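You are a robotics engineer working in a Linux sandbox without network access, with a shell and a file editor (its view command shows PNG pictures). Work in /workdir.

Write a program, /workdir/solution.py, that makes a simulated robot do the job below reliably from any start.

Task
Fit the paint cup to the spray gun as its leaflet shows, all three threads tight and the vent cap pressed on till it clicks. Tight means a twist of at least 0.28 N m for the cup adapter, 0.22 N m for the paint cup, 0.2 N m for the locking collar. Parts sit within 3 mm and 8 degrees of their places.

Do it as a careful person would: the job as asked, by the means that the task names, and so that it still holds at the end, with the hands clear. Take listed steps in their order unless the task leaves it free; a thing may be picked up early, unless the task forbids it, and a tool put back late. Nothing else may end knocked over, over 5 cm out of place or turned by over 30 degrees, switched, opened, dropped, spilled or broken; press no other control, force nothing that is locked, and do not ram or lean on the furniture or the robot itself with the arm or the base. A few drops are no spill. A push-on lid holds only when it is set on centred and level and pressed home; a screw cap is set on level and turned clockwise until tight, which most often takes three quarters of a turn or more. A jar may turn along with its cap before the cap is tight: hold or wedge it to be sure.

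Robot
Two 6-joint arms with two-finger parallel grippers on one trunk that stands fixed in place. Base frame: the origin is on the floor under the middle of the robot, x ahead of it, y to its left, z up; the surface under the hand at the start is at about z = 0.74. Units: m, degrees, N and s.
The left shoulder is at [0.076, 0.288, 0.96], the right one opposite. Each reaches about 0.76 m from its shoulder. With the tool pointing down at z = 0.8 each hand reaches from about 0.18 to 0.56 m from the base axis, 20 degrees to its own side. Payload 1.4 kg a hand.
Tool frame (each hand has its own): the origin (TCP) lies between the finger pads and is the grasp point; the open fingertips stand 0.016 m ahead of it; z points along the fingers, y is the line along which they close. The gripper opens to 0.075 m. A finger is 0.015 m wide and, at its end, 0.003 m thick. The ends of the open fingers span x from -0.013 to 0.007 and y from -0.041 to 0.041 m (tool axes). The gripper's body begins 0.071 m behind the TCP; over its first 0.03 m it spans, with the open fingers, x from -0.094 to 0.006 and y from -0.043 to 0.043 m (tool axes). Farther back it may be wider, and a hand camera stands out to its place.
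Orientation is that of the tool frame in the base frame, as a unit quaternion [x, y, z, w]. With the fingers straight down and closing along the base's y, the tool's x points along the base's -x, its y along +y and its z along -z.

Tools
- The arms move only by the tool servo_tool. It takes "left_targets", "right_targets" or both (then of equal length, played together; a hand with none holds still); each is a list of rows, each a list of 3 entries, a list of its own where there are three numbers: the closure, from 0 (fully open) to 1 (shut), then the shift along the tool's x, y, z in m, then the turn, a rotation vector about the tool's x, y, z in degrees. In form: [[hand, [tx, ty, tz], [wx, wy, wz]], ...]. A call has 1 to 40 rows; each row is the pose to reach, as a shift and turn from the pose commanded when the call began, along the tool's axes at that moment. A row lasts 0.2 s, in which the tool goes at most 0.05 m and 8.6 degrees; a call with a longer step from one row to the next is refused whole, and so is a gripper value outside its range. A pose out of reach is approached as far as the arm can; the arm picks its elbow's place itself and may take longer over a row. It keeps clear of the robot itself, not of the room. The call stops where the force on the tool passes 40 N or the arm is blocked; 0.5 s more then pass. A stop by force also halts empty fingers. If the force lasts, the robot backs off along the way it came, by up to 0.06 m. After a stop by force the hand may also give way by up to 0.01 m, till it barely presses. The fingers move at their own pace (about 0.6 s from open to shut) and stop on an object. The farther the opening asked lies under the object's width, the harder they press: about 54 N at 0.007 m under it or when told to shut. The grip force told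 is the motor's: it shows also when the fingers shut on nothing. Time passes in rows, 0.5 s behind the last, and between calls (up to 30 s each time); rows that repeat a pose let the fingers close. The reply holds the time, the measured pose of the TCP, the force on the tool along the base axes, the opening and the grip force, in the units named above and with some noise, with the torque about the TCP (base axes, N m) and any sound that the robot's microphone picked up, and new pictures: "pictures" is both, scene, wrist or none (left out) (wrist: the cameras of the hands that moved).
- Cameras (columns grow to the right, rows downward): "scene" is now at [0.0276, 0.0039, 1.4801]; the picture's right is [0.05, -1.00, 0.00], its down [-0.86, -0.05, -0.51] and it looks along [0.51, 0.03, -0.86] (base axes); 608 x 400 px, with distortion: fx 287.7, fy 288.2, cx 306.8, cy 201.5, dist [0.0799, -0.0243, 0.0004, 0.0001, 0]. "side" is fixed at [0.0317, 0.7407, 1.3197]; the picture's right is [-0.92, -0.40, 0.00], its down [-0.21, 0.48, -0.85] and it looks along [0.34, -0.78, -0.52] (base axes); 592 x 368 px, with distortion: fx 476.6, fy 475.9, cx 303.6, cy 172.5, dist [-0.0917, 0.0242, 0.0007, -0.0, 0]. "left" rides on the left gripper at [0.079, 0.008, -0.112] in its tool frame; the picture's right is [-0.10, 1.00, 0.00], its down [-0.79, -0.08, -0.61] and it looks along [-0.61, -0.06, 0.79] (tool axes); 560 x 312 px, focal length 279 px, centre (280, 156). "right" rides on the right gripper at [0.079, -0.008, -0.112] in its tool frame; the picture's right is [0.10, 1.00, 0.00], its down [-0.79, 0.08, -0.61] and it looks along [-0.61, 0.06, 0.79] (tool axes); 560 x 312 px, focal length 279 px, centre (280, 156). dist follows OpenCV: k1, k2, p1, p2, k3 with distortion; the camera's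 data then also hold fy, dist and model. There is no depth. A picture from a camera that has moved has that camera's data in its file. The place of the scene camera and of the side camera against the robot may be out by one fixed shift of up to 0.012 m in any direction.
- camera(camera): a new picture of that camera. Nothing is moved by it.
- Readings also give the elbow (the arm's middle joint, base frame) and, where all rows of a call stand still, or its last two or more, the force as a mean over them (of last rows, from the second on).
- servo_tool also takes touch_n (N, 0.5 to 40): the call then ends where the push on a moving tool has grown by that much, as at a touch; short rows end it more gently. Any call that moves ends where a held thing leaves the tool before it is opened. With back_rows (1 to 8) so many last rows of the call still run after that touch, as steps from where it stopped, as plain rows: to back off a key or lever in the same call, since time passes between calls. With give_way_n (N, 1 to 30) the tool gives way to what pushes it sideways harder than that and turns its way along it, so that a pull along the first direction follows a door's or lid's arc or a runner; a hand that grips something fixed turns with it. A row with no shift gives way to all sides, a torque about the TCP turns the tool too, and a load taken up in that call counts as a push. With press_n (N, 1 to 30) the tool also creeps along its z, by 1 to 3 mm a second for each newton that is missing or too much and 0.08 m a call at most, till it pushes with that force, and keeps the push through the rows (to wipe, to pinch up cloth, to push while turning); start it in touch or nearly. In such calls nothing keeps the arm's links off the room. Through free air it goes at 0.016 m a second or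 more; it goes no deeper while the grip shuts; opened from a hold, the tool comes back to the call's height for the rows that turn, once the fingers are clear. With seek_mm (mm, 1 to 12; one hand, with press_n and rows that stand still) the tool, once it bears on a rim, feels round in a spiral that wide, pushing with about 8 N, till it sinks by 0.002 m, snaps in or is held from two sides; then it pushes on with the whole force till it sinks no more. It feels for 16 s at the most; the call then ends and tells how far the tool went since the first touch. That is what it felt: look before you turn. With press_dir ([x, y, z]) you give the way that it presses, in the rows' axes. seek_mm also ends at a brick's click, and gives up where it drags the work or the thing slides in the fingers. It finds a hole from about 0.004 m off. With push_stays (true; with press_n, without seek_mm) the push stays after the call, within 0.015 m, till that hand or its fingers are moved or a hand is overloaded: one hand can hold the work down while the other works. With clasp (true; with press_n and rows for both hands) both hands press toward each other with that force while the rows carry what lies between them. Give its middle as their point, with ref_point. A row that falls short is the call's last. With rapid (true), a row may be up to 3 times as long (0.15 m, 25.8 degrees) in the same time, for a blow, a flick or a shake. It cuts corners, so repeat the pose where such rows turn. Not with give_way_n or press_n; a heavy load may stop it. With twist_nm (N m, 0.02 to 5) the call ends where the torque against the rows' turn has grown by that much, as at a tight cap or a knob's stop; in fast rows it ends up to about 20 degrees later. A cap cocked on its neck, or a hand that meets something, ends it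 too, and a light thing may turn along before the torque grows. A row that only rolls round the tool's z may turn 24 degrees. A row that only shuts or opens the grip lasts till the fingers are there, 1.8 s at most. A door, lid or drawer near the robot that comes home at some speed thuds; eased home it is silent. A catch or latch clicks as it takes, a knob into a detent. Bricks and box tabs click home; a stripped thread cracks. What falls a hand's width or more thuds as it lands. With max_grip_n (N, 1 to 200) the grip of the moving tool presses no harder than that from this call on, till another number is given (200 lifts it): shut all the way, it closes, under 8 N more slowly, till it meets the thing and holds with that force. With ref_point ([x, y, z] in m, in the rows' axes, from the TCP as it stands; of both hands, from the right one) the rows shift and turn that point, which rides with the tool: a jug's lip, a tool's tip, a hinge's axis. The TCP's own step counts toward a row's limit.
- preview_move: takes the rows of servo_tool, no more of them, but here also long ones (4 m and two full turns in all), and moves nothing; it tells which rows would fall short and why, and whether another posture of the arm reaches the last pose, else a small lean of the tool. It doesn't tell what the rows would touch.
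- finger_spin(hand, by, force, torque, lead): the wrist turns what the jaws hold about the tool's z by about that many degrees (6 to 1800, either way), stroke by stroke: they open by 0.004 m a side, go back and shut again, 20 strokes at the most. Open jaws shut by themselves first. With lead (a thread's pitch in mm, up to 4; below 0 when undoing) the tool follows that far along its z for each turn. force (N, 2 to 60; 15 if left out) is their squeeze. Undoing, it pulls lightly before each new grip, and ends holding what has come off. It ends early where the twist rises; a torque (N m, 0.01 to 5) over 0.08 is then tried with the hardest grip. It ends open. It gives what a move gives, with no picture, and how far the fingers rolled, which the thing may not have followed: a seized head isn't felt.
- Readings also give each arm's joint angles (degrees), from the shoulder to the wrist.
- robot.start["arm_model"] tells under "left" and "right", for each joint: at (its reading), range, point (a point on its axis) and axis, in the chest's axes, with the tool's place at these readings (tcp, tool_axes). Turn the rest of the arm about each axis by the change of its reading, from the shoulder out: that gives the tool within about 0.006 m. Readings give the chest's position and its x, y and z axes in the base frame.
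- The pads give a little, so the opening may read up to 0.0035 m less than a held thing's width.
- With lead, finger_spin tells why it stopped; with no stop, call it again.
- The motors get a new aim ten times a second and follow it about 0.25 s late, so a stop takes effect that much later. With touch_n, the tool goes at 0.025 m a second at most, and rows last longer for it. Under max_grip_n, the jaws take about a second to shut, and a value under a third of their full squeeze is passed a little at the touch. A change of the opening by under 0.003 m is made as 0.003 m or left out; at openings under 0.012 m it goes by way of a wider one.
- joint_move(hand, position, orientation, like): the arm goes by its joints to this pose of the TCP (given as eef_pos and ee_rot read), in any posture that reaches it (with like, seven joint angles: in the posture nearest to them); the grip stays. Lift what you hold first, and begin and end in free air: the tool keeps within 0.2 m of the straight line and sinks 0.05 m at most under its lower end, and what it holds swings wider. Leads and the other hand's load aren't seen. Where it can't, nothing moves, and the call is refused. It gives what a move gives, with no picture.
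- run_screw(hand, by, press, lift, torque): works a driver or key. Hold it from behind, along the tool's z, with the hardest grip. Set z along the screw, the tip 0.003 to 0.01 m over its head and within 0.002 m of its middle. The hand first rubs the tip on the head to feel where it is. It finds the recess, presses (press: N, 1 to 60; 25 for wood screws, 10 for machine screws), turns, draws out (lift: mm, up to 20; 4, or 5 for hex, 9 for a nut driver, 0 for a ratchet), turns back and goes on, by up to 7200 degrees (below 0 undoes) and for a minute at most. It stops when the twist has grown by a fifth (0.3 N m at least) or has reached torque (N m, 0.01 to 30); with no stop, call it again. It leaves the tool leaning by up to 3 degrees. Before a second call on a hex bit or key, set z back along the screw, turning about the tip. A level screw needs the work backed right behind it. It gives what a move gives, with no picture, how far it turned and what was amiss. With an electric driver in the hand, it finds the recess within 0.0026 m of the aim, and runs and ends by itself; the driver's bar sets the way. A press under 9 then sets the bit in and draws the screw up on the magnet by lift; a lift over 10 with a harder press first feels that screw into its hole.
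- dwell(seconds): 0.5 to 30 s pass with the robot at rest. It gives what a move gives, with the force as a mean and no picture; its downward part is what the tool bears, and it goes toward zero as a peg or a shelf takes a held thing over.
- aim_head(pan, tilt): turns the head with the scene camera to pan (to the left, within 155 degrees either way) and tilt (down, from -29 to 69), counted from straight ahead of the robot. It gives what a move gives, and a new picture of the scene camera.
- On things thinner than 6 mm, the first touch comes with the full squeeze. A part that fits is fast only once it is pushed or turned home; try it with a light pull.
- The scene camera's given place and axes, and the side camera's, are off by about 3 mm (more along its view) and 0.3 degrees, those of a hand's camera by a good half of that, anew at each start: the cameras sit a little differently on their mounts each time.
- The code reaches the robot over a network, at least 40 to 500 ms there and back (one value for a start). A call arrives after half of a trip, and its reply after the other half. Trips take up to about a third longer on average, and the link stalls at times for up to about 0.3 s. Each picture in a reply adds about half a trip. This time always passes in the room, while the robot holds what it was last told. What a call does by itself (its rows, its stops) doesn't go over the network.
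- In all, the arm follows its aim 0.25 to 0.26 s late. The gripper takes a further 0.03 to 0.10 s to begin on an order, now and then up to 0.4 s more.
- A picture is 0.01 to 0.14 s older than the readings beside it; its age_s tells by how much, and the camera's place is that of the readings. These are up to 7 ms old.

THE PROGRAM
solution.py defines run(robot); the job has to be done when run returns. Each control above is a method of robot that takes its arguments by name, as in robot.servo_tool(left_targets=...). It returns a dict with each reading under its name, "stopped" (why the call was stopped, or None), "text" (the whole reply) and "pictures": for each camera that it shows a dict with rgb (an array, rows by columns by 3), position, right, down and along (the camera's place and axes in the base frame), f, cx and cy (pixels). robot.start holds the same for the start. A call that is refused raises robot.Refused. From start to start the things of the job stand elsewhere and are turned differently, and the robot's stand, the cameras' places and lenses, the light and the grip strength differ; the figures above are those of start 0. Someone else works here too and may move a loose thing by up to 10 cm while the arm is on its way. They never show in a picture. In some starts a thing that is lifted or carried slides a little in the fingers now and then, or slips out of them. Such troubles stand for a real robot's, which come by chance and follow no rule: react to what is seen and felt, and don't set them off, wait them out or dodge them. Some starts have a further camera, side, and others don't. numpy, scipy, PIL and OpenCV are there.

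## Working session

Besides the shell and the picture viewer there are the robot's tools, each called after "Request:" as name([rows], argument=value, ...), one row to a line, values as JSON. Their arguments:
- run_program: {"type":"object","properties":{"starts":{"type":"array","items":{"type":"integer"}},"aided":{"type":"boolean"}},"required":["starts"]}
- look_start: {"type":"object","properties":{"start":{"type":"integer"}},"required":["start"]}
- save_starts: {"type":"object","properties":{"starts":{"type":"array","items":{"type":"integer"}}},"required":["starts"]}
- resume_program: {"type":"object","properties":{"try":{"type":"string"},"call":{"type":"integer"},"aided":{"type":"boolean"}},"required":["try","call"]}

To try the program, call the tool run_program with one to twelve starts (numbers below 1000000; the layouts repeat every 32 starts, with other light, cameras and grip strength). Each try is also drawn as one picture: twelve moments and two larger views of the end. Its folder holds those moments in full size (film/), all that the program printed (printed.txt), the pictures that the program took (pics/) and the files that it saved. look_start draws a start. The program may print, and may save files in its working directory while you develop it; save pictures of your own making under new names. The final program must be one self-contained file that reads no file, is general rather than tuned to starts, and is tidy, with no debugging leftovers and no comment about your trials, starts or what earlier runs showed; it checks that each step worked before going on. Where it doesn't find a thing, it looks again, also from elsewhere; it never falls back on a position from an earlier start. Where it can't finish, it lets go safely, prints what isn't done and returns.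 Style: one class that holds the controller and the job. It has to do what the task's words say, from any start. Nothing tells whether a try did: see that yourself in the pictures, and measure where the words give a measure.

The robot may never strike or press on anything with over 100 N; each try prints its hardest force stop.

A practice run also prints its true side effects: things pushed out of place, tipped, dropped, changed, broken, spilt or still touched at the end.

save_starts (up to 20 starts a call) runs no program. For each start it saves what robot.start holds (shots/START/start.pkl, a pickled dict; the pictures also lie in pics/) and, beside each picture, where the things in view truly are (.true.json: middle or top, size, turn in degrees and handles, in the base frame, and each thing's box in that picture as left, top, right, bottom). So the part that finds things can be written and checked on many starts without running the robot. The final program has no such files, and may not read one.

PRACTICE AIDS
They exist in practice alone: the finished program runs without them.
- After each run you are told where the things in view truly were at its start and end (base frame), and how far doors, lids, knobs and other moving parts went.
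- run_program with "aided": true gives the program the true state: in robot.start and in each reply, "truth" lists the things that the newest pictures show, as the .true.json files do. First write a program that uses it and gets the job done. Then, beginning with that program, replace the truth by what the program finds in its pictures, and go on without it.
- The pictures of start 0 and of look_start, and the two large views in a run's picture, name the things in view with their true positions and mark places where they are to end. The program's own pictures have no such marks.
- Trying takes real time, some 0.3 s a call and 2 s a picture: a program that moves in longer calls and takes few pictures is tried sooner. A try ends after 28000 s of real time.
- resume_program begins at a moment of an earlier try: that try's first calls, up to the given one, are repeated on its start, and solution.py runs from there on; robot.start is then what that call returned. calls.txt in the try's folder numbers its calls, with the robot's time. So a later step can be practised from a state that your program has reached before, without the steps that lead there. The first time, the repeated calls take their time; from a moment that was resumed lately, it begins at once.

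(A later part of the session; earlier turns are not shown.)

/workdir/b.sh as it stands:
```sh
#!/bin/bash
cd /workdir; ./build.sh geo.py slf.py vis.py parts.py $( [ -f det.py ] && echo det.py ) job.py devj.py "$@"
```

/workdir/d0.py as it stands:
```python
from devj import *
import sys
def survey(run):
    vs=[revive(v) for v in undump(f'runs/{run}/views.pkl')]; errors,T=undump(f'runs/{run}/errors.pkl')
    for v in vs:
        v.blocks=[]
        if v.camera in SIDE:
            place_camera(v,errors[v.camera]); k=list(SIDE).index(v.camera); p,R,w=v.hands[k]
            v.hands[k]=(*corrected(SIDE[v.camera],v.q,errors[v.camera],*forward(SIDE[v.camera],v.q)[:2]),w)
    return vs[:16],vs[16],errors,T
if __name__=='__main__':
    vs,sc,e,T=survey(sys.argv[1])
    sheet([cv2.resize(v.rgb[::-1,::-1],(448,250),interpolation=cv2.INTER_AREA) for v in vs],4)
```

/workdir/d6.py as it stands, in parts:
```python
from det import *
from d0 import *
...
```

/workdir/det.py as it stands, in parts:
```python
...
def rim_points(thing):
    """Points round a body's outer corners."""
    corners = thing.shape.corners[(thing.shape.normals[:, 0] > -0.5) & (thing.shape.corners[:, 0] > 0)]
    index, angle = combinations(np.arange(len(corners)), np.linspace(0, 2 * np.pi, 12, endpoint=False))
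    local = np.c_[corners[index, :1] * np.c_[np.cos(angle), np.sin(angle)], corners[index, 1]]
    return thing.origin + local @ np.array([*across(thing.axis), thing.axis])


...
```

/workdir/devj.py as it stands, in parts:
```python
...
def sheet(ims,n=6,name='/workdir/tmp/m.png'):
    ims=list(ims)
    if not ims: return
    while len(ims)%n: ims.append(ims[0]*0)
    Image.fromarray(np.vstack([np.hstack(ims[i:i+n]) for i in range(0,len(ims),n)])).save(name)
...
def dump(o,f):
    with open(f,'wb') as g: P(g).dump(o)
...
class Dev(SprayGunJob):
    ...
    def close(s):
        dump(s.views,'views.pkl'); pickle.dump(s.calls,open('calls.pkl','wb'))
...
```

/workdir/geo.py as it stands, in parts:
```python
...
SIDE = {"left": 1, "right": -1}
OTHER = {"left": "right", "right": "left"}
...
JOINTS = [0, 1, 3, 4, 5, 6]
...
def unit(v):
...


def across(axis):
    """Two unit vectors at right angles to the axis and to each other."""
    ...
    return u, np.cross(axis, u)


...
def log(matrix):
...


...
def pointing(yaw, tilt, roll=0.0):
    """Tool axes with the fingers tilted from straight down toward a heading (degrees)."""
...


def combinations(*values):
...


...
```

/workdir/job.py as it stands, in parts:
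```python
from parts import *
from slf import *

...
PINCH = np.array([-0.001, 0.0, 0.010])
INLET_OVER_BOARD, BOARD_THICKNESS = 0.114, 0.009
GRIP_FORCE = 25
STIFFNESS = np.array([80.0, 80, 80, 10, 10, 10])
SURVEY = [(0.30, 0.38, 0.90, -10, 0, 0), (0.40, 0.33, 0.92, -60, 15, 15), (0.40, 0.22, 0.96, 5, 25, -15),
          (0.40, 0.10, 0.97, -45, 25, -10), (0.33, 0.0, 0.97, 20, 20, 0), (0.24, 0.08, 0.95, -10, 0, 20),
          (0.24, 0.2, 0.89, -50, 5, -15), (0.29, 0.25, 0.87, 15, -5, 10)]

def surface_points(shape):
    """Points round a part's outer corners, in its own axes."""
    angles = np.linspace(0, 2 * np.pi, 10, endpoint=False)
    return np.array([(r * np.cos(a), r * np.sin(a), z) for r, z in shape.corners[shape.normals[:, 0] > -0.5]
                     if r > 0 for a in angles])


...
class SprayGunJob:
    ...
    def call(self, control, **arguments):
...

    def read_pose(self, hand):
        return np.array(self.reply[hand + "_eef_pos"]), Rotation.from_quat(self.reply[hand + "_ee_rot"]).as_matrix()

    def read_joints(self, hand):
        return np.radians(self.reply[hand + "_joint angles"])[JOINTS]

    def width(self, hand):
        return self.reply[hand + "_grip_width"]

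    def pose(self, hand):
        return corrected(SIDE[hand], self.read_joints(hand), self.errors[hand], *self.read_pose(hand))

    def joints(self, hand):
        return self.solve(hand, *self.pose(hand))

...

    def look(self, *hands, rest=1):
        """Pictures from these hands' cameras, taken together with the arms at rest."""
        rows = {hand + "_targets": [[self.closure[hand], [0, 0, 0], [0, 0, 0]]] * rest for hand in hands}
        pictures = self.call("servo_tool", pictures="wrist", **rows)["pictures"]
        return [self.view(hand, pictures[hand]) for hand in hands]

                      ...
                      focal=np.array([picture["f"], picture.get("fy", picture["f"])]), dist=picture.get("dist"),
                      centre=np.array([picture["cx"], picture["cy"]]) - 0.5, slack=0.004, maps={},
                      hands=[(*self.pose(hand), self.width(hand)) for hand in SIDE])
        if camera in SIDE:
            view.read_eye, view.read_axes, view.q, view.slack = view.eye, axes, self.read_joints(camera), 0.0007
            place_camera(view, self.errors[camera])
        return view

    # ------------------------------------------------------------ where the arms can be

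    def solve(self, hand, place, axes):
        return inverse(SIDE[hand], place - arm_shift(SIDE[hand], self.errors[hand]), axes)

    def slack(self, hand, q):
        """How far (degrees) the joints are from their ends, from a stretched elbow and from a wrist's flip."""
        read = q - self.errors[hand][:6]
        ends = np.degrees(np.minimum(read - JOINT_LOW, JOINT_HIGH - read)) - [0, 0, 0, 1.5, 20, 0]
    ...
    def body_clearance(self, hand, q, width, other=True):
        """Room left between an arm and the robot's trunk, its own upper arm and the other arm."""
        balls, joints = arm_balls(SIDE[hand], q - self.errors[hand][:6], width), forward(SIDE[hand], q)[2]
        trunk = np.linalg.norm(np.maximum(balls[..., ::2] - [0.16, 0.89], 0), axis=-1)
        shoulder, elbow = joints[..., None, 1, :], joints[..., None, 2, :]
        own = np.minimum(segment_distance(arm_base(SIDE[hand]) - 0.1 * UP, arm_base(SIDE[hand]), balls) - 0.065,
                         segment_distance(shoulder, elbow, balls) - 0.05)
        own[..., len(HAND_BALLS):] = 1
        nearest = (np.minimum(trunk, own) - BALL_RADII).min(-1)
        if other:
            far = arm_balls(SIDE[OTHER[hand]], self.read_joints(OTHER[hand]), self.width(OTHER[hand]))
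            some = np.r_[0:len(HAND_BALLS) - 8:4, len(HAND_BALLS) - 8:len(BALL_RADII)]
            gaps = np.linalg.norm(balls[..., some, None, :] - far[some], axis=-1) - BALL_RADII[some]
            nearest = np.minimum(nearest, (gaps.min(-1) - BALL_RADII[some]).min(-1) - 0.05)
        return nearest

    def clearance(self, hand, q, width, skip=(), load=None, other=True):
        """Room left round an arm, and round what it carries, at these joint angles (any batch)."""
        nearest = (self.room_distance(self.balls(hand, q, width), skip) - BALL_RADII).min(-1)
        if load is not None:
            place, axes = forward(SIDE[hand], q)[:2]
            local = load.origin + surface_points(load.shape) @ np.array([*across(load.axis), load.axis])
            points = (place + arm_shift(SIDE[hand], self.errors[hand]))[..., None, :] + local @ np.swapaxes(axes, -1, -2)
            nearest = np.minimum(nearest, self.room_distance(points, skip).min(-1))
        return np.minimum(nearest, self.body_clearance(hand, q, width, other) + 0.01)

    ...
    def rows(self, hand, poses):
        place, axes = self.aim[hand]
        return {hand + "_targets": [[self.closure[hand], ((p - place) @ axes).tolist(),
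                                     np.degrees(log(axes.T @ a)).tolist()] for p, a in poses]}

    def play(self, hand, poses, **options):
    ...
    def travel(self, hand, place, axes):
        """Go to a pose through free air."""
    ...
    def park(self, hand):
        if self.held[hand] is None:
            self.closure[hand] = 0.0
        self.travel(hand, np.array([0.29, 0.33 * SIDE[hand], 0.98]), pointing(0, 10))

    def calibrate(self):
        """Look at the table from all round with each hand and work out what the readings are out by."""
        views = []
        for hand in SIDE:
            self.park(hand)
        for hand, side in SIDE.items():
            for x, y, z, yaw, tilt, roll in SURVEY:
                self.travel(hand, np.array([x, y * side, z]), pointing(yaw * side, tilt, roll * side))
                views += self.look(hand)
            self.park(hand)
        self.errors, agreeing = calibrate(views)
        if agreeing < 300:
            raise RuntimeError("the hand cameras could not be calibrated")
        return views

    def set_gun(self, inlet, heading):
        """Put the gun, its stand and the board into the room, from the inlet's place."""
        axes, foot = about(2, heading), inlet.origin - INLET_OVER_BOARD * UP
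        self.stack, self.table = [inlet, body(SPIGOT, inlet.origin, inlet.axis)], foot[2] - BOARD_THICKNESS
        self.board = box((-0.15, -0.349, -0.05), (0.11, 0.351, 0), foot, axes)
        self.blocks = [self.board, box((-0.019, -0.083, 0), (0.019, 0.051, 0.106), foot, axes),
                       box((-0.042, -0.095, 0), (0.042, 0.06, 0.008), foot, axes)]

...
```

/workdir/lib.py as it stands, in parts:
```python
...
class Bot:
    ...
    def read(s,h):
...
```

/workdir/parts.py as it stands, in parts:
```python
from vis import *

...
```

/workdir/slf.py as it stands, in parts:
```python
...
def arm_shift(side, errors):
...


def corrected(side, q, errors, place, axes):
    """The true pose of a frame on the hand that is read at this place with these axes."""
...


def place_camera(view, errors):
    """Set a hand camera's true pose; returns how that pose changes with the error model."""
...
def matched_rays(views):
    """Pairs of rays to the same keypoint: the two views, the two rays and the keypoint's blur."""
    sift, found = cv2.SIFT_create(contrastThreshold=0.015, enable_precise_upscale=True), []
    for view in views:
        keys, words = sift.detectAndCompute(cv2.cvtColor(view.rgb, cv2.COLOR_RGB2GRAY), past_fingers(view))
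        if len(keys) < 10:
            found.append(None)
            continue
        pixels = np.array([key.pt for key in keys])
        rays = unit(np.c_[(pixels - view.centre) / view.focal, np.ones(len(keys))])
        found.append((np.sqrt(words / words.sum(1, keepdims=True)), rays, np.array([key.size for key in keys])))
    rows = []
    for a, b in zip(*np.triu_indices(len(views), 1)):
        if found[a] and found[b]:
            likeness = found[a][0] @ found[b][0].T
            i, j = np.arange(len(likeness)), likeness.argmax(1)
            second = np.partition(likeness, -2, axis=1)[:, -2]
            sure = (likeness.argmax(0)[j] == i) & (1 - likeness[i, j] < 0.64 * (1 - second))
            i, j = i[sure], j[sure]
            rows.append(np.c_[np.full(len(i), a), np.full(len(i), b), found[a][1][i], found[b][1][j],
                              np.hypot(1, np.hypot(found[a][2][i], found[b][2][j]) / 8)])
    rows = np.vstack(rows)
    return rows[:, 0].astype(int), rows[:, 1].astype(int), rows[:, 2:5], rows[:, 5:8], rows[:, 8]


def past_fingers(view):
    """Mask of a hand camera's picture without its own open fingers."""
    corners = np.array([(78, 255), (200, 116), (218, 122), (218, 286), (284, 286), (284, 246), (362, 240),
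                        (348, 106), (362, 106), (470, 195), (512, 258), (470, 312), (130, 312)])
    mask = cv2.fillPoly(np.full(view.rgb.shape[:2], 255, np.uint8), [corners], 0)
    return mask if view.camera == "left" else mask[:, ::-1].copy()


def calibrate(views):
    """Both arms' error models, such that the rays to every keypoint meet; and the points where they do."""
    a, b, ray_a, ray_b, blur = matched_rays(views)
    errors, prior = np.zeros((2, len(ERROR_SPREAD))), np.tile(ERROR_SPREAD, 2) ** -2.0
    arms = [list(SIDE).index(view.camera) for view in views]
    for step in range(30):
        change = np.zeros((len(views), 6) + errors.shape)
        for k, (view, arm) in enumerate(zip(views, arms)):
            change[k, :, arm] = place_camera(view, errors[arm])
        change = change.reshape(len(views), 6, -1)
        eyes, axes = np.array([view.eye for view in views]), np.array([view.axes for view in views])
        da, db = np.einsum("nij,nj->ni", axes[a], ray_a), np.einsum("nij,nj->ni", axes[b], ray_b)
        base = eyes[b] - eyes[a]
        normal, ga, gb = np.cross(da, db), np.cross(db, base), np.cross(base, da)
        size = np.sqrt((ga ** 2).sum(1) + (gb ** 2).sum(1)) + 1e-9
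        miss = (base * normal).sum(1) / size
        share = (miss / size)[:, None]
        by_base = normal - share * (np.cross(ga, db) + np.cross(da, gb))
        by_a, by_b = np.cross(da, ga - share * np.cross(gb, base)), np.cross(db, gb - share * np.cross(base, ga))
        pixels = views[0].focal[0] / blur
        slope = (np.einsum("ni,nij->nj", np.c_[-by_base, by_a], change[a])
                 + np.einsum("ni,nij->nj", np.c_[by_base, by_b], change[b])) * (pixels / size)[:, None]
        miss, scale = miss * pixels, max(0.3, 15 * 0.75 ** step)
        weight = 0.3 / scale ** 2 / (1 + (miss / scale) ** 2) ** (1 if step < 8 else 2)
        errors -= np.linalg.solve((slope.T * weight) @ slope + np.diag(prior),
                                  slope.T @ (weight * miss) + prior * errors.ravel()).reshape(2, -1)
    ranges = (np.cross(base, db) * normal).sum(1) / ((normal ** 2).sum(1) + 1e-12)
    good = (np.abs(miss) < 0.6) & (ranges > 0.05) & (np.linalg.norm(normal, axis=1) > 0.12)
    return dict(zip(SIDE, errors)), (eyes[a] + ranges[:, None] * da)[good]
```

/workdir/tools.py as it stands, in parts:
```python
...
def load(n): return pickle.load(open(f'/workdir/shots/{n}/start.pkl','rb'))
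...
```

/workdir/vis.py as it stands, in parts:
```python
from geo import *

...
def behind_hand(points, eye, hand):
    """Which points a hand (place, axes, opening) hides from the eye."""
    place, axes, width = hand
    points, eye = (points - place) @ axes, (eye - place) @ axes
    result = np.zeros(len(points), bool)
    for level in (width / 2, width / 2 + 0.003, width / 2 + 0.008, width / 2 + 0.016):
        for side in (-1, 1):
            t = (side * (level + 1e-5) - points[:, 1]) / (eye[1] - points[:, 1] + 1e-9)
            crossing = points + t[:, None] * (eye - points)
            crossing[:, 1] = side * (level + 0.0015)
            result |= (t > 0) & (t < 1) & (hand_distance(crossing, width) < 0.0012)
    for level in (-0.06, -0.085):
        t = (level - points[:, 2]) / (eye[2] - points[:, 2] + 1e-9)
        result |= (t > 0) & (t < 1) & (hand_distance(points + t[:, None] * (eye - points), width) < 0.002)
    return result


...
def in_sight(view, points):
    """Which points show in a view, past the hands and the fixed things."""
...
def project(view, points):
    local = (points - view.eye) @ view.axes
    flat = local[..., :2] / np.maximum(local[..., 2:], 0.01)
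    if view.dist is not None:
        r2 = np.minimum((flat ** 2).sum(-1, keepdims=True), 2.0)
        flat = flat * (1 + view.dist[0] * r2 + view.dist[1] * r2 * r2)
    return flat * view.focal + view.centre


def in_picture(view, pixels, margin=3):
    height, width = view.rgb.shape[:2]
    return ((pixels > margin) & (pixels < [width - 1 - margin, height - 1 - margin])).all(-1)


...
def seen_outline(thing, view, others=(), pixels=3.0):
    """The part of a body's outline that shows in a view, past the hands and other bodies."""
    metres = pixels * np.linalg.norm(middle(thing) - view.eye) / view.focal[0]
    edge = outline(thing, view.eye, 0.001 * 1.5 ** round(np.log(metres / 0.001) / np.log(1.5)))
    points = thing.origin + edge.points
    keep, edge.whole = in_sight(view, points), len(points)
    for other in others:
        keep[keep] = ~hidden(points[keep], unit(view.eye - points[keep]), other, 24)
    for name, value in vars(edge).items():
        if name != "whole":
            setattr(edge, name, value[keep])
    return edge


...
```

View /workdir/tmp/m.png

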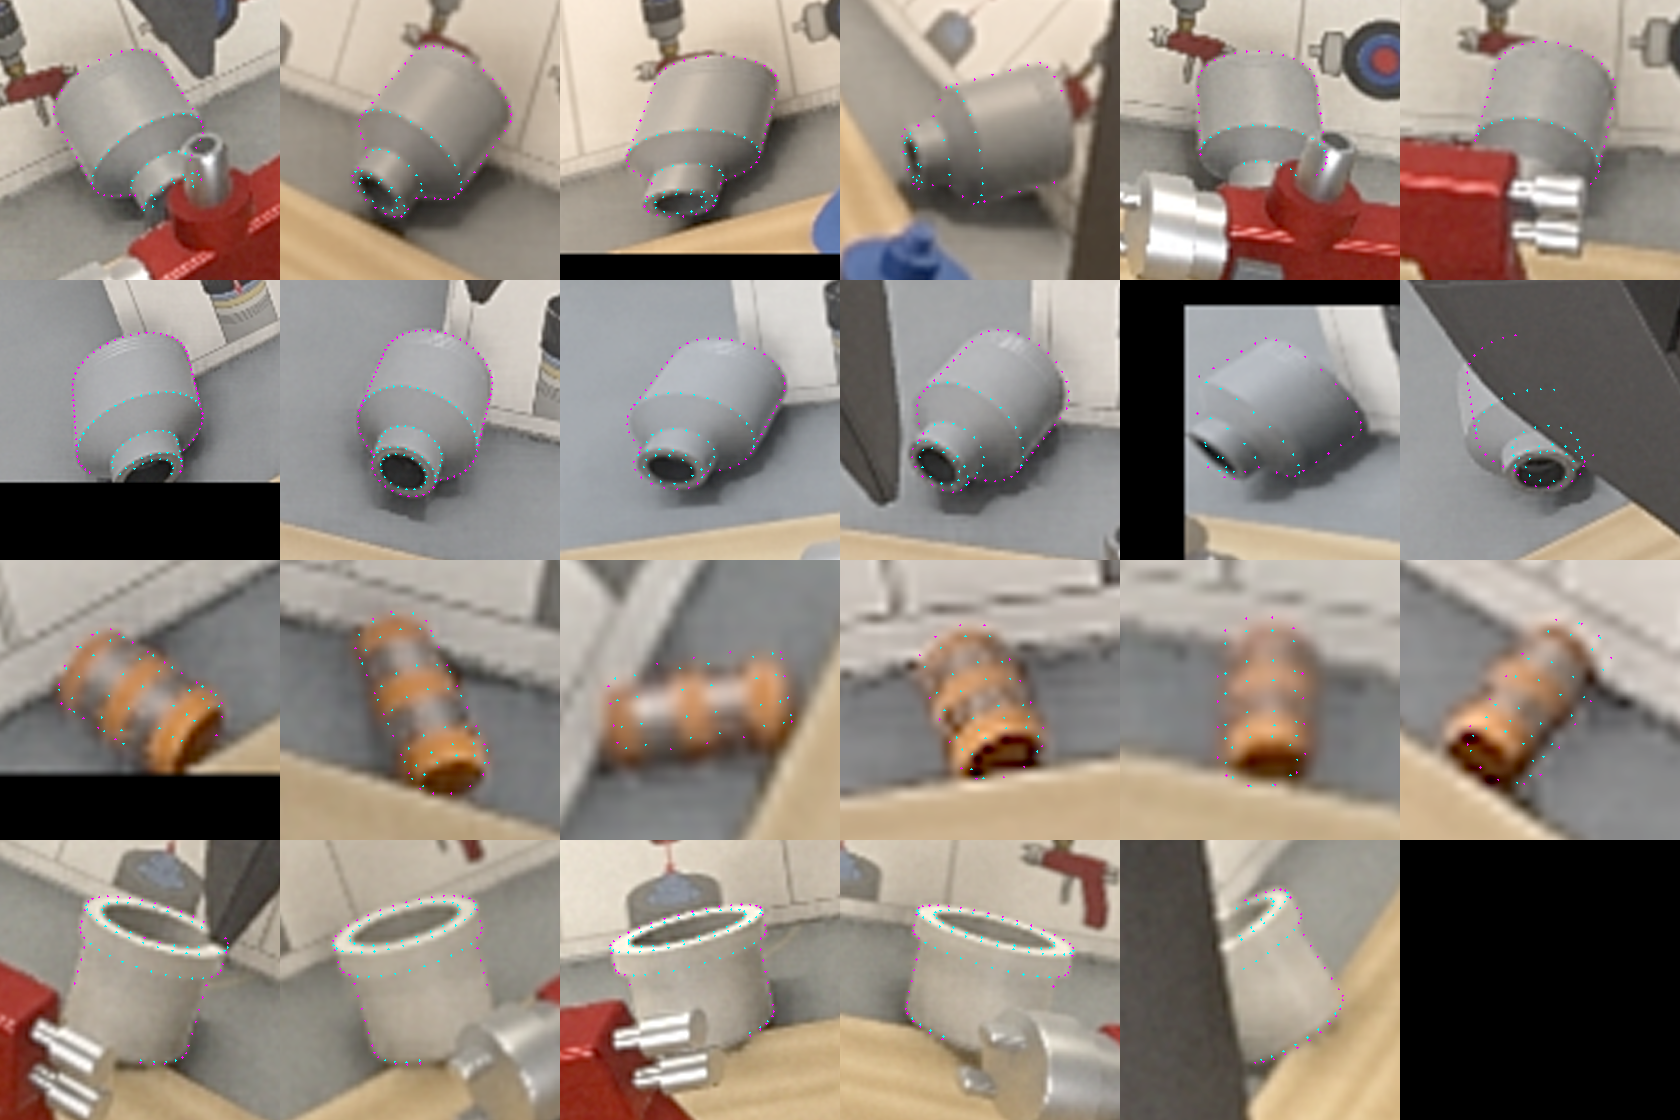

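```bash
cd /workdir && python3 - <<'EOF'
s=open('slf.py').read()
s=s.replace('from geo import *','from vis import *')
a=s.index('def past_fingers'); b=s.index('def calibrate')
s=s[:a]+'''def past_hands(view):
    """Mask of a picture without the hands in it."""
    height, width = view.rgb.shape[:2]
    pixels = np.column_stack(combinations(np.arange(2, width, 4), np.arange(2, height, 4)))
    rays = np.c_[(pixels - view.centre) / view.focal, np.ones(len(pixels))] @ view.axes.T
    free = in_sight(view, view.eye + 0.3 * rays).reshape(width // 4, -1).T.astype(np.uint8)
    return cv2.erode(cv2.resize(free, (width, height), interpolation=cv2.INTER_NEAREST), np.ones((9, 9)))


'''+s[b:]
s=s.replace('past_fingers(view)','past_hands(view)').replace('views[0].focal[0]','views[0].focal')
open('slf.py','w').write(s)
s=open('vis.py').read()
a=s.index("    flat = local[..., :2] / np.maximum"); b=s.index('def in_picture')
s=s[:a]+'''    return local[..., :2] / np.maximum(local[..., 2:], 0.01) * view.focal + view.centre


'''+s[b:]
s=s.replace('view.focal[0]','view.focal')
open('vis.py','w').write(s)
s=open('job.py').read()
s=s.replace('from parts import *\nfrom slf import *','from det import *')
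a=s.index('    def read_pose(self'); b=s.index('    def joints(self')
s=s[:a]+'''    def read_pose(self, hand):
        return readings(self.reply, hand)[1:]

    def width(self, hand):
        return self.reply[hand + "_grip_width"]

    def pose(self, hand, reply=None):
        q, place, axes = readings(reply or self.reply, hand)
        return corrected(SIDE[hand], q, self.errors[hand], place, axes)

'''+s[b:]
a=s.index('    def look(self'); b=s.index('    # ------------------------------------------------------------ where the arms can be')
s=s[:a]+'''    def look(self, hand):
        """A picture from a hand's camera, taken with the arm at rest."""
        return self.view(hand, self.call("servo_tool", pictures="wrist", **self.rows(hand, [self.aim[hand]])))

    def view(self, hand, reply):
        picture = reply["pictures"][hand]
        view = Record(camera=hand, q=readings(reply, hand)[0], read_eye=np.array(picture["position"]),
                      read_axes=Rotation.from_matrix(np.c_[picture["right"], picture["down"], picture["along"]]).as_matrix(),
                      focal=picture["f"], centre=np.array([picture["cx"], picture["cy"]]) - 0.5, slack=0.0007,
                      rgb=picture["rgb"], image=cv2.GaussianBlur(picture["rgb"].astype(np.float32), (0, 0), 0.6), maps={},
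                      hands=[(*self.pose(one, reply), reply[one + "_grip_width"]) for one in SIDE], blocks=self.blocks)
        place_camera(view, self.errors[hand])
        return view

'''+s[b:]
s=s.replace('self.read_joints(OTHER[hand])','readings(self.reply, OTHER[hand])[0]')
s=s.replace('''def surface_points(shape):
    """Points round a part's outer corners, in its own axes."""
    angles = np.linspace(0, 2 * np.pi, 10, endpoint=False)
    return np.array([(r * np.cos(a), r * np.sin(a), z) for r, z in shape.corners[shape.normals[:, 0] > -0.5]
                     if r > 0 for a in angles])
''','''def readings(reply, hand):
    """An arm's joint angles, TCP and tool axes as a reply tells them."""
    return (np.radians(reply[hand + "_joint angles"])[JOINTS], np.array(reply[hand + "_eef_pos"]),
            Rotation.from_quat(reply[hand + "_ee_rot"]).as_matrix())
''')
s=s.replace('''            local = load.origin + surface_points(load.shape) @ np.array([*across(load.axis), load.axis])
            points = (place + arm_shift(SIDE[hand], self.errors[hand]))[..., None, :] + local @ np.swapaxes(axes, -1, -2)
''','''            place = place + arm_shift(SIDE[hand], self.errors[hand])
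            points = place[..., None, :] + rim_points(load) @ np.swapaxes(axes, -1, -2)
''')
s=s.replace('''        place, axes = self.aim[hand]
        return {hand + "_targets": [[self.closure[hand], ((p - place) @ axes).tolist(),
                                     np.degrees(log(axes.T @ a)).tolist()] for p, a in poses]}
''','''        (place, axes), turn, rows = self.aim[hand], np.zeros(3), []
        for p, a in poses:
            short = log(axes.T @ a)
            turn = min(short, short - 2 * np.pi * unit(short), key=lambda way: np.linalg.norm(way - turn))
            rows.append([self.closure[hand], ((p - place) @ axes).tolist(), np.degrees(turn).tolist()])
        return {hand + "_targets": rows}
''')
s=s.replace('''        if self.held[hand] is None:
            self.closure[hand] = 0.0
        self.travel(hand, np.array([0.29''','''        if self.held[hand] is None:
            self.closure[hand] = SLIM
        self.travel(hand, np.array([0.29''')
a=s.index('        views = []\n        for hand in SIDE:\n            self.park(hand)'); b=s.index('    def set_gun')
s=s[:a]+'''        shots = []
        for hand in SIDE:
            self.park(hand)
        for hand, side in SIDE.items():
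            for x, y, z, yaw, tilt, roll in SURVEY:
                self.travel(hand, np.array([x, y * side, z]), pointing(yaw * side, tilt, roll * side))
                shots.append((self.look(hand), self.reply))
            self.park(hand)
        self.errors, points = calibrate([view for view, _ in shots])
        if len(points) < 150:
            raise RuntimeError("the hand cameras could not be calibrated")
        return [self.view(view.camera, reply) for view, reply in shots], points

'''+s[b:]
s=s.replace("INLET_OVER_BOARD, BOARD_THICKNESS = 0.114, 0.009\n","SLIM = 0.8\n")
open('job.py','w').write(s)
s=open('devj.py').read().replace('view.focal[0]','view.focal')
open('devj.py','w').write(s)
s=open('b.sh').read().replace('geo.py slf.py vis.py','geo.py vis.py slf.py'); open('b.sh','w').write(s)
s=open('d0.py').read()
s=s.replace("    for v in vs:\n        v.blocks=[]\n","    if len(vs)==32:\n        return vs[16:],None,errors,T\n    for v in vs:\n        v.blocks=[]; v.focal=v.focal[0]\n")
open('d0.py','w').write(s)
EOF
cat > ex10.py <<'EOF'
from devj import *
def run(robot):
    j=Dev(robot)
    try:
        vs,pts=j.calibrate(); dump(pts,'points.pkl')
        dump((j.errors,j.T),'errors.pkl')
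    finally: j.close()
EOF
./b.sh ex10.py; python3 -c "
import runpy; runpy.run_path('solution.py')
from d0 import *
vs,sc,e,T=survey('020_start101'); v=vs[1]; m=past_hands(v); im=v.rgb.copy(); im[m==0]=im[m==0]//2+[0,60,0]; v=vs[9]; m=past_hands(v); im2=v.rgb.copy(); im2[m==0]=im2[m==0]//2+[0,60,0]; sheet([im,im2],2)"
```

```text
(no output)
```

View /workdir/tmp/m.png

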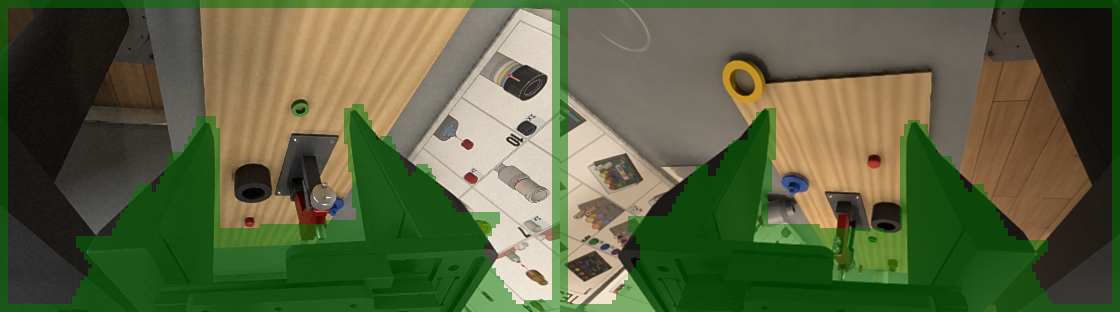

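```bash
cd /workdir && sed -i 's|for level in (width / 2, width / 2 + 0.003, width / 2 + 0.008, width / 2 + 0.016):|for level in width / 2 + np.array([0, 0.003, 0.008, 0.014, 0.02]):|' vis.py && ./b.sh ex10.py
```

```text
(no output)
```

Request:
run_program(starts=[128,130,131,146,149,151,154,155,156,157], aided=true)

```text
start 128: the program ran to its end; ended at 62 s after 56 calls; force stops 0; side effects: none; picture: runs/021_start128/film.png
truly, at the start (base frame, m): sealing ring middle [0.29, 0.251, 0.749], turned 40.0 degrees; plug filter middle [0.33, 0.12, 0.761], turned -85.0 degrees; cup liner middle [0.452, 0.273, 0.771], turned -126.0 degrees; paint strainer middle [0.389, -0.105, 0.757], turned -171.0 degrees; cup lid middle [0.539, -0.361, 0.763], turned 162.0 degrees; cup adapter middle [0.538, 0.262, 0.762], turned 148.0 degrees; paint cup middle [0.542, 0.11, 0.78], turned 45.0 degrees; locking collar middle [0.377, -0.265, 0.767], turned 24.0 degrees; vent cap middle [0.568, -0.122, 0.751], turned -69.0 degrees; spray gun middle [0.447, -0.064, 0.817], turned -90.0 degrees; gun parts board middle [0.427, -0.047, 0.791], turned -90.0 degrees; spray gun leaflet middle [0.698, -0.136, 0.873], turned -88.0 degrees
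truly, at the end (base frame, m): sealing ring middle [0.29, 0.251, 0.749], turned 40.0 degrees; plug filter middle [0.33, 0.12, 0.761], turned -85.0 degrees; cup liner middle [0.452, 0.273, 0.771], turned -126.0 degrees; paint strainer middle [0.389, -0.105, 0.757], turned -171.0 degrees; cup lid middle [0.539, -0.361, 0.763], turned 162.0 degrees; cup adapter middle [0.538, 0.262, 0.762], turned 148.0 degrees; paint cup middle [0.542, 0.11, 0.78], turned 45.0 degrees; locking collar middle [0.377, -0.265, 0.767], turned 24.0 degrees; vent cap middle [0.568, -0.122, 0.751], turned -69.0 degrees; spray gun middle [0.447, -0.064, 0.817], turned -90.0 degrees; gun parts board middle [0.427, -0.047, 0.791], turned -90.0 degrees

start 130: the program ran to its end; ended at 68 s after 56 calls; force stops 0; side effects: none; picture: runs/021_start130/film.png
truly, at the start (base frame, m): sealing ring middle [0.357, 0.273, 0.753], turned 18.0 degrees; plug filter middle [0.499, 0.339, 0.761], turned 82.0 degrees; cup liner middle [0.594, 0.331, 0.771], turned 71.0 degrees; paint strainer middle [0.473, -0.201, 0.757], turned 81.0 degrees; cup lid middle [0.386, -0.224, 0.763], turned 142.0 degrees; cup adapter middle [0.368, 0.223, 0.762], turned 124.0 degrees; paint cup middle [0.638, -0.116, 0.766], turned 68.0 degrees; locking collar middle [0.387, 0.072, 0.767], turned 169.0 degrees; vent cap middle [0.476, -0.278, 0.756], turned 17.0 degrees; spray gun middle [0.497, 0.036, 0.817], turned -90.0 degrees; gun parts board middle [0.477, 0.053, 0.791], turned -90.0 degrees
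truly, at the end (base frame, m): sealing ring middle [0.357, 0.273, 0.753], turned 18.0 degrees; plug filter middle [0.499, 0.339, 0.761], turned 82.0 degrees; cup liner middle [0.594, 0.331, 0.771], turned 71.0 degrees; paint strainer middle [0.473, -0.201, 0.757], turned 81.0 degrees; cup lid middle [0.386, -0.224, 0.763], turned 142.0 degrees; cup adapter middle [0.368, 0.223, 0.762], turned 124.0 degrees; paint cup middle [0.638, -0.116, 0.766], turned 68.0 degrees; locking collar middle [0.387, 0.072, 0.767], turned 169.0 degrees; vent cap middle [0.476, -0.278, 0.756], turned 17.0 degrees; spray gun middle [0.497, 0.036, 0.817], turned -90.0 degrees; gun parts board middle [0.477, 0.053, 0.791], turned -90.0 degrees

start 131: the program ran to its end; ended at 61 s after 56 calls; force stops 0; side effects: none; picture: runs/021_start131/film.png
truly, at the start (base frame, m): sealing ring middle [0.239, 0.325, 0.749], turned 122.0 degrees; plug filter middle [0.426, 0.158, 0.761], turned -108.0 degrees; cup liner middle [0.233, 0.004, 0.768], turned -36.0 degrees; paint strainer middle [0.255, 0.154, 0.757], turned -26.0 degrees; cup lid middle [0.287, -0.133, 0.763], turned -23.0 degrees; cup adapter middle [0.495, 0.083, 0.762], turned 120.0 degrees; paint cup middle [0.396, 0.308, 0.78], turned -81.0 degrees; locking collar middle [0.503, -0.041, 0.767], turned -77.0 degrees; vent cap middle [0.378, -0.266, 0.756], turned -34.0 degrees; spray gun middle [0.397, -0.014, 0.817], turned -90.0 degrees; gun parts board middle [0.377, 0.003, 0.791], turned -90.0 degrees
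truly, at the end (base frame, m): sealing ring middle [0.239, 0.325, 0.749], turned 122.0 degrees; plug filter middle [0.426, 0.158, 0.761], turned -108.0 degrees; cup liner middle [0.233, 0.004, 0.768], turned -36.0 degrees; paint strainer middle [0.255, 0.154, 0.757], turned -26.0 degrees; cup lid middle [0.287, -0.133, 0.763], turned -23.0 degrees; cup adapter middle [0.495, 0.083, 0.762], turned 120.0 degrees; paint cup middle [0.396, 0.308, 0.78], turned -81.0 degrees; locking collar middle [0.503, -0.041, 0.767], turned -77.0 degrees; vent cap middle [0.378, -0.266, 0.756], turned -34.0 degrees; spray gun middle [0.397, -0.014, 0.817], turned -90.0 degrees; gun parts board middle [0.377, 0.003, 0.791], turned -90.0 degrees

start 146: the program ran to its end; ended at 65 s after 56 calls; force stops 0; side effects: none; picture: runs/021_start146/film.png
truly, at the start (base frame, m): sealing ring middle [0.37, -0.028, 0.753], turned -24.0 degrees; plug filter middle [0.515, 0.161, 0.761], turned 20.0 degrees; cup liner middle [0.444, 0.126, 0.771], turned 86.0 degrees; paint strainer middle [0.356, -0.342, 0.757], turned 59.0 degrees; cup lid middle [0.333, -0.26, 0.759], turned -108.0 degrees; cup adapter middle [0.604, 0.073, 0.762], turned -29.0 degrees; paint cup middle [0.349, 0.228, 0.78], turned -173.0 degrees; locking collar middle [0.572, -0.12, 0.767], turned -16.0 degrees; vent cap middle [0.557, -0.035, 0.756], turned 40.0 degrees; spray gun middle [0.497, -0.014, 0.817], turned -90.0 degrees; gun parts board middle [0.477, 0.003, 0.791], turned -90.0 degrees; spray gun leaflet middle [0.745, 0.082, 0.873], turned -90.0 degrees
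truly, at the end (base frame, m): sealing ring middle [0.37, -0.028, 0.753], turned -24.0 degrees; plug filter middle [0.515, 0.161, 0.761], turned 20.0 degrees; cup liner middle [0.444, 0.126, 0.771], turned 86.0 degrees; paint strainer middle [0.356, -0.342, 0.757], turned 59.0 degrees; cup lid middle [0.333, -0.26, 0.759], turned -108.0 degrees; cup adapter middle [0.604, 0.073, 0.762], turned -29.0 degrees; paint cup middle [0.349, 0.228, 0.78], turned -173.0 degrees; locking collar middle [0.572, -0.12, 0.767], turned -16.0 degrees; vent cap middle [0.557, -0.035, 0.756], turned 40.0 degrees; spray gun middle [0.497, -0.014, 0.817], turned -90.0 degrees; gun parts board middle [0.477, 0.003, 0.791], turned -90.0 degrees

start 149: the program ran to its end; ended at 76 s after 56 calls; force stops 0; side effects: none; picture: runs/021_start149/film.png
truly, at the start (base frame, m): sealing ring middle [0.429, -0.062, 0.753], turned -111.0 degrees; plug filter middle [0.509, 0.335, 0.761], turned 51.0 degrees; cup liner middle [0.433, 0.241, 0.771], turned 129.0 degrees; paint strainer middle [0.614, -0.04, 0.757], turned -151.0 degrees; cup lid middle [0.499, -0.288, 0.763], turned -70.0 degrees; cup adapter middle [0.448, -0.015, 0.762], turned 78.0 degrees; paint cup middle [0.567, -0.154, 0.78], turned -30.0 degrees; locking collar middle [0.603, -0.313, 0.767], turned -163.0 degrees; spray gun middle [0.547, -0.014, 0.817], turned -90.0 degrees; gun parts board middle [0.527, 0.003, 0.791], turned -90.0 degrees
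truly, at the end (base frame, m): sealing ring middle [0.429, -0.062, 0.753], turned -111.0 degrees; plug filter middle [0.509, 0.335, 0.761], turned 51.0 degrees; cup liner middle [0.433, 0.241, 0.771], turned 129.0 degrees; paint strainer middle [0.614, -0.04, 0.757], turned -151.0 degrees; cup lid middle [0.499, -0.288, 0.763], turned -70.0 degrees; cup adapter middle [0.448, -0.015, 0.762], turned 78.0 degrees; paint cup middle [0.567, -0.154, 0.78], turned -30.0 degrees; locking collar middle [0.603, -0.313, 0.767], turned -163.0 degrees; vent cap middle [0.518, -0.362, 0.75], turned 0.0 degrees; spray gun middle [0.547, -0.014, 0.817], turned -90.0 degrees

start 151: the program ran to its end; ended at 70 s after 56 calls; force stops 0; side effects: none; picture: runs/021_start151/film.png
truly, at the start (base frame, m): sealing ring middle [0.542, 0.016, 0.753], turned 132.0 degrees; plug filter middle [0.375, 0.125, 0.761], turned -20.0 degrees; cup liner middle [0.392, 0.346, 0.771], turned 112.0 degrees; paint strainer middle [0.505, -0.213, 0.757], turned -125.0 degrees; cup lid middle [0.421, -0.269, 0.763], turned -13.0 degrees; cup adapter middle [0.486, 0.16, 0.762], turned 46.0 degrees; paint cup middle [0.38, -0.038, 0.78], turned -125.0 degrees; locking collar middle [0.303, -0.025, 0.767], turned -179.0 degrees; vent cap middle [0.333, -0.331, 0.747], turned -43.0 degrees; spray gun middle [0.447, 0.036, 0.817], turned -90.0 degrees; gun parts board middle [0.427, 0.053, 0.791], turned -90.0 degrees
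truly, at the end (base frame, m): sealing ring middle [0.542, 0.016, 0.753], turned 132.0 degrees; plug filter middle [0.375, 0.125, 0.761], turned -20.0 degrees; cup liner middle [0.392, 0.346, 0.771], turned 112.0 degrees; paint strainer middle [0.505, -0.213, 0.757], turned -125.0 degrees; cup lid middle [0.421, -0.269, 0.763], turned -13.0 degrees; cup adapter middle [0.486, 0.16, 0.762], turned 46.0 degrees; paint cup middle [0.38, -0.038, 0.78], turned -125.0 degrees; locking collar middle [0.303, -0.025, 0.767], turned -179.0 degrees; vent cap middle [0.333, -0.331, 0.747], turned -43.0 degrees; spray gun middle [0.447, 0.036, 0.817], turned -90.0 degrees; gun parts board middle [0.427, 0.053, 0.791], turned -90.0 degrees

start 154: the program ran to its end; ended at 71 s after 56 calls; force stops 0; side effects: none; picture: runs/021_start154/film.png
truly, at the start (base frame, m): sealing ring middle [0.482, 0.086, 0.753], turned -11.0 degrees; plug filter middle [0.37, 0.258, 0.761], turned 79.0 degrees; cup liner middle [0.526, 0.227, 0.767], turned 15.0 degrees; paint strainer middle [0.37, 0.171, 0.757], turned 80.0 degrees; cup lid middle [0.351, -0.191, 0.763], turned -155.0 degrees; cup adapter middle [0.442, 0.154, 0.762], turned -8.0 degrees; paint cup middle [0.283, 0.462, 0.767], turned -127.0 degrees; locking collar middle [0.256, -0.271, 0.767], turned -108.0 degrees; vent cap middle [0.209, -0.018, 0.747], turned 2.0 degrees; spray gun middle [0.397, 0.036, 0.817], turned -90.0 degrees; spray gun leaflet middle [0.642, -0.067, 0.873], turned -93.0 degrees; gun parts board middle [0.377, 0.053, 0.791], turned -90.0 degrees
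truly, at the end (base frame, m): sealing ring middle [0.482, 0.086, 0.753], turned -11.0 degrees; plug filter middle [0.37, 0.258, 0.761], turned 79.0 degrees; cup liner middle [0.526, 0.227, 0.767], turned 15.0 degrees; paint strainer middle [0.37, 0.171, 0.757], turned 80.0 degrees; cup lid middle [0.351, -0.191, 0.763], turned -155.0 degrees; cup adapter middle [0.442, 0.154, 0.762], turned -8.0 degrees; paint cup middle [0.283, 0.462, 0.767], turned -127.0 degrees; locking collar middle [0.256, -0.271, 0.767], turned -108.0 degrees; vent cap middle [0.209, -0.018, 0.747], turned 2.0 degrees; spray gun middle [0.397, 0.036, 0.817], turned -90.0 degrees; gun parts board middle [0.377, 0.053, 0.791], turned -90.0 degrees

start 155: the program ran to its end; ended at 66 s after 56 calls; force stops 0; side effects: none; picture: runs/021_start155/film.png
truly, at the start (base frame, m): sealing ring middle [0.362, 0.168, 0.753], turned -127.0 degrees; plug filter middle [0.34, 0.261, 0.761], turned -6.0 degrees; cup liner middle [0.556, 0.208, 0.771], turned -80.0 degrees; paint strainer middle [0.285, -0.053, 0.754], turned -149.0 degrees; cup lid middle [0.365, 0.1, 0.763], turned -131.0 degrees; cup adapter middle [0.406, 0.384, 0.762], turned 49.0 degrees; paint cup middle [0.6, -0.003, 0.766], turned 72.0 degrees; locking collar middle [0.326, -0.246, 0.767], turned -48.0 degrees; vent cap middle [0.355, -0.127, 0.756], turned 66.0 degrees; spray gun middle [0.447, 0.086, 0.817], turned -90.0 degrees; gun parts board middle [0.427, 0.103, 0.791], turned -90.0 degrees
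truly, at the end (base frame, m): sealing ring middle [0.362, 0.168, 0.753], turned -127.0 degrees; plug filter middle [0.34, 0.261, 0.761], turned -6.0 degrees; cup liner middle [0.556, 0.208, 0.771], turned -80.0 degrees; paint strainer middle [0.285, -0.053, 0.754], turned -149.0 degrees; cup lid middle [0.365, 0.1, 0.763], turned -131.0 degrees; cup adapter middle [0.406, 0.384, 0.762], turned 49.0 degrees; paint cup middle [0.6, -0.003, 0.766], turned 72.0 degrees; locking collar middle [0.326, -0.246, 0.767], turned -48.0 degrees; vent cap middle [0.355, -0.127, 0.756], turned 66.0 degrees; spray gun middle [0.447, 0.086, 0.817], turned -90.0 degrees; gun parts board middle [0.427, 0.103, 0.791], turned -90.0 degrees

start 156: the program ran to its end; ended at 71 s after 56 calls; force stops 0; side effects: none; picture: runs/021_start156/film.png
truly, at the start (base frame, m): sealing ring middle [0.341, 0.311, 0.75], turned 169.0 degrees; plug filter middle [0.513, 0.332, 0.761], turned 28.0 degrees; cup liner middle [0.419, -0.014, 0.771], turned -91.0 degrees; paint strainer middle [0.591, -0.061, 0.757], turned 153.0 degrees; cup lid middle [0.349, -0.268, 0.763], turned -144.0 degrees; cup adapter middle [0.455, 0.317, 0.762], turned 67.0 degrees; paint cup middle [0.66, -0.154, 0.766], turned 89.0 degrees; locking collar middle [0.585, -0.308, 0.767], turned 6.0 degrees; vent cap middle [0.519, -0.223, 0.756], turned -119.0 degrees; spray gun middle [0.497, -0.014, 0.817], turned -90.0 degrees; gun parts board middle [0.477, 0.003, 0.791], turned -90.0 degrees
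truly, at the end (base frame, m): sealing ring middle [0.341, 0.311, 0.75], turned 169.0 degrees; plug filter middle [0.513, 0.332, 0.761], turned 28.0 degrees; cup liner middle [0.419, -0.014, 0.771], turned -91.0 degrees; paint strainer middle [0.591, -0.061, 0.757], turned 153.0 degrees; cup lid middle [0.349, -0.268, 0.763], turned -144.0 degrees; cup adapter middle [0.455, 0.317, 0.762], turned 67.0 degrees; paint cup middle [0.66, -0.154, 0.766], turned 89.0 degrees; locking collar middle [0.585, -0.308, 0.767], turned 6.0 degrees; vent cap middle [0.519, -0.223, 0.756], turned -119.0 degrees; spray gun middle [0.497, -0.014, 0.817], turned -90.0 degrees; gun parts board middle [0.477, 0.003, 0.791], turned -90.0 degrees

start 157: the program ran to its end; ended at 63 s after 56 calls; force stops 0; side effects: none; picture: runs/021_start157/film.png
truly, at the start (base frame, m): sealing ring middle [0.45, -0.149, 0.753], turned 51.0 degrees; plug filter middle [0.366, 0.082, 0.761], turned 113.0 degrees; cup liner middle [0.384, -0.01, 0.771], turned 35.0 degrees; paint strainer middle [0.407, -0.21, 0.757], turned -23.0 degrees; cup lid middle [0.593, -0.028, 0.763], turned -21.0 degrees; cup adapter middle [0.356, 0.153, 0.762], turned 66.0 degrees; paint cup middle [0.672, 0.287, 0.766], turned 95.0 degrees; locking collar middle [0.476, -0.331, 0.767], turned -166.0 degrees; vent cap middle [0.551, -0.344, 0.756], turned -113.0 degrees; spray gun middle [0.497, -0.014, 0.817], turned -90.0 degrees; gun parts board middle [0.477, 0.003, 0.791], turned -90.0 degrees
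truly, at the end (base frame, m): sealing ring middle [0.45, -0.149, 0.753], turned 51.0 degrees; plug filter middle [0.366, 0.082, 0.761], turned 113.0 degrees; cup liner middle [0.384, -0.01, 0.771], turned 35.0 degrees; paint strainer middle [0.407, -0.21, 0.757], turned -23.0 degrees; cup lid middle [0.593, -0.028, 0.763], turned -21.0 degrees; cup adapter middle [0.356, 0.153, 0.762], turned 66.0 degrees; paint cup middle [0.672, 0.287, 0.766], turned 95.0 degrees; locking collar middle [0.476, -0.331, 0.767], turned -166.0 degrees; vent cap middle [0.551, -0.344, 0.756], turned -113.0 degrees; spray gun middle [0.497, -0.014, 0.817], turned -90.0 degrees; gun parts board middle [0.477, 0.003, 0.791], turned -90.0 degrees
```

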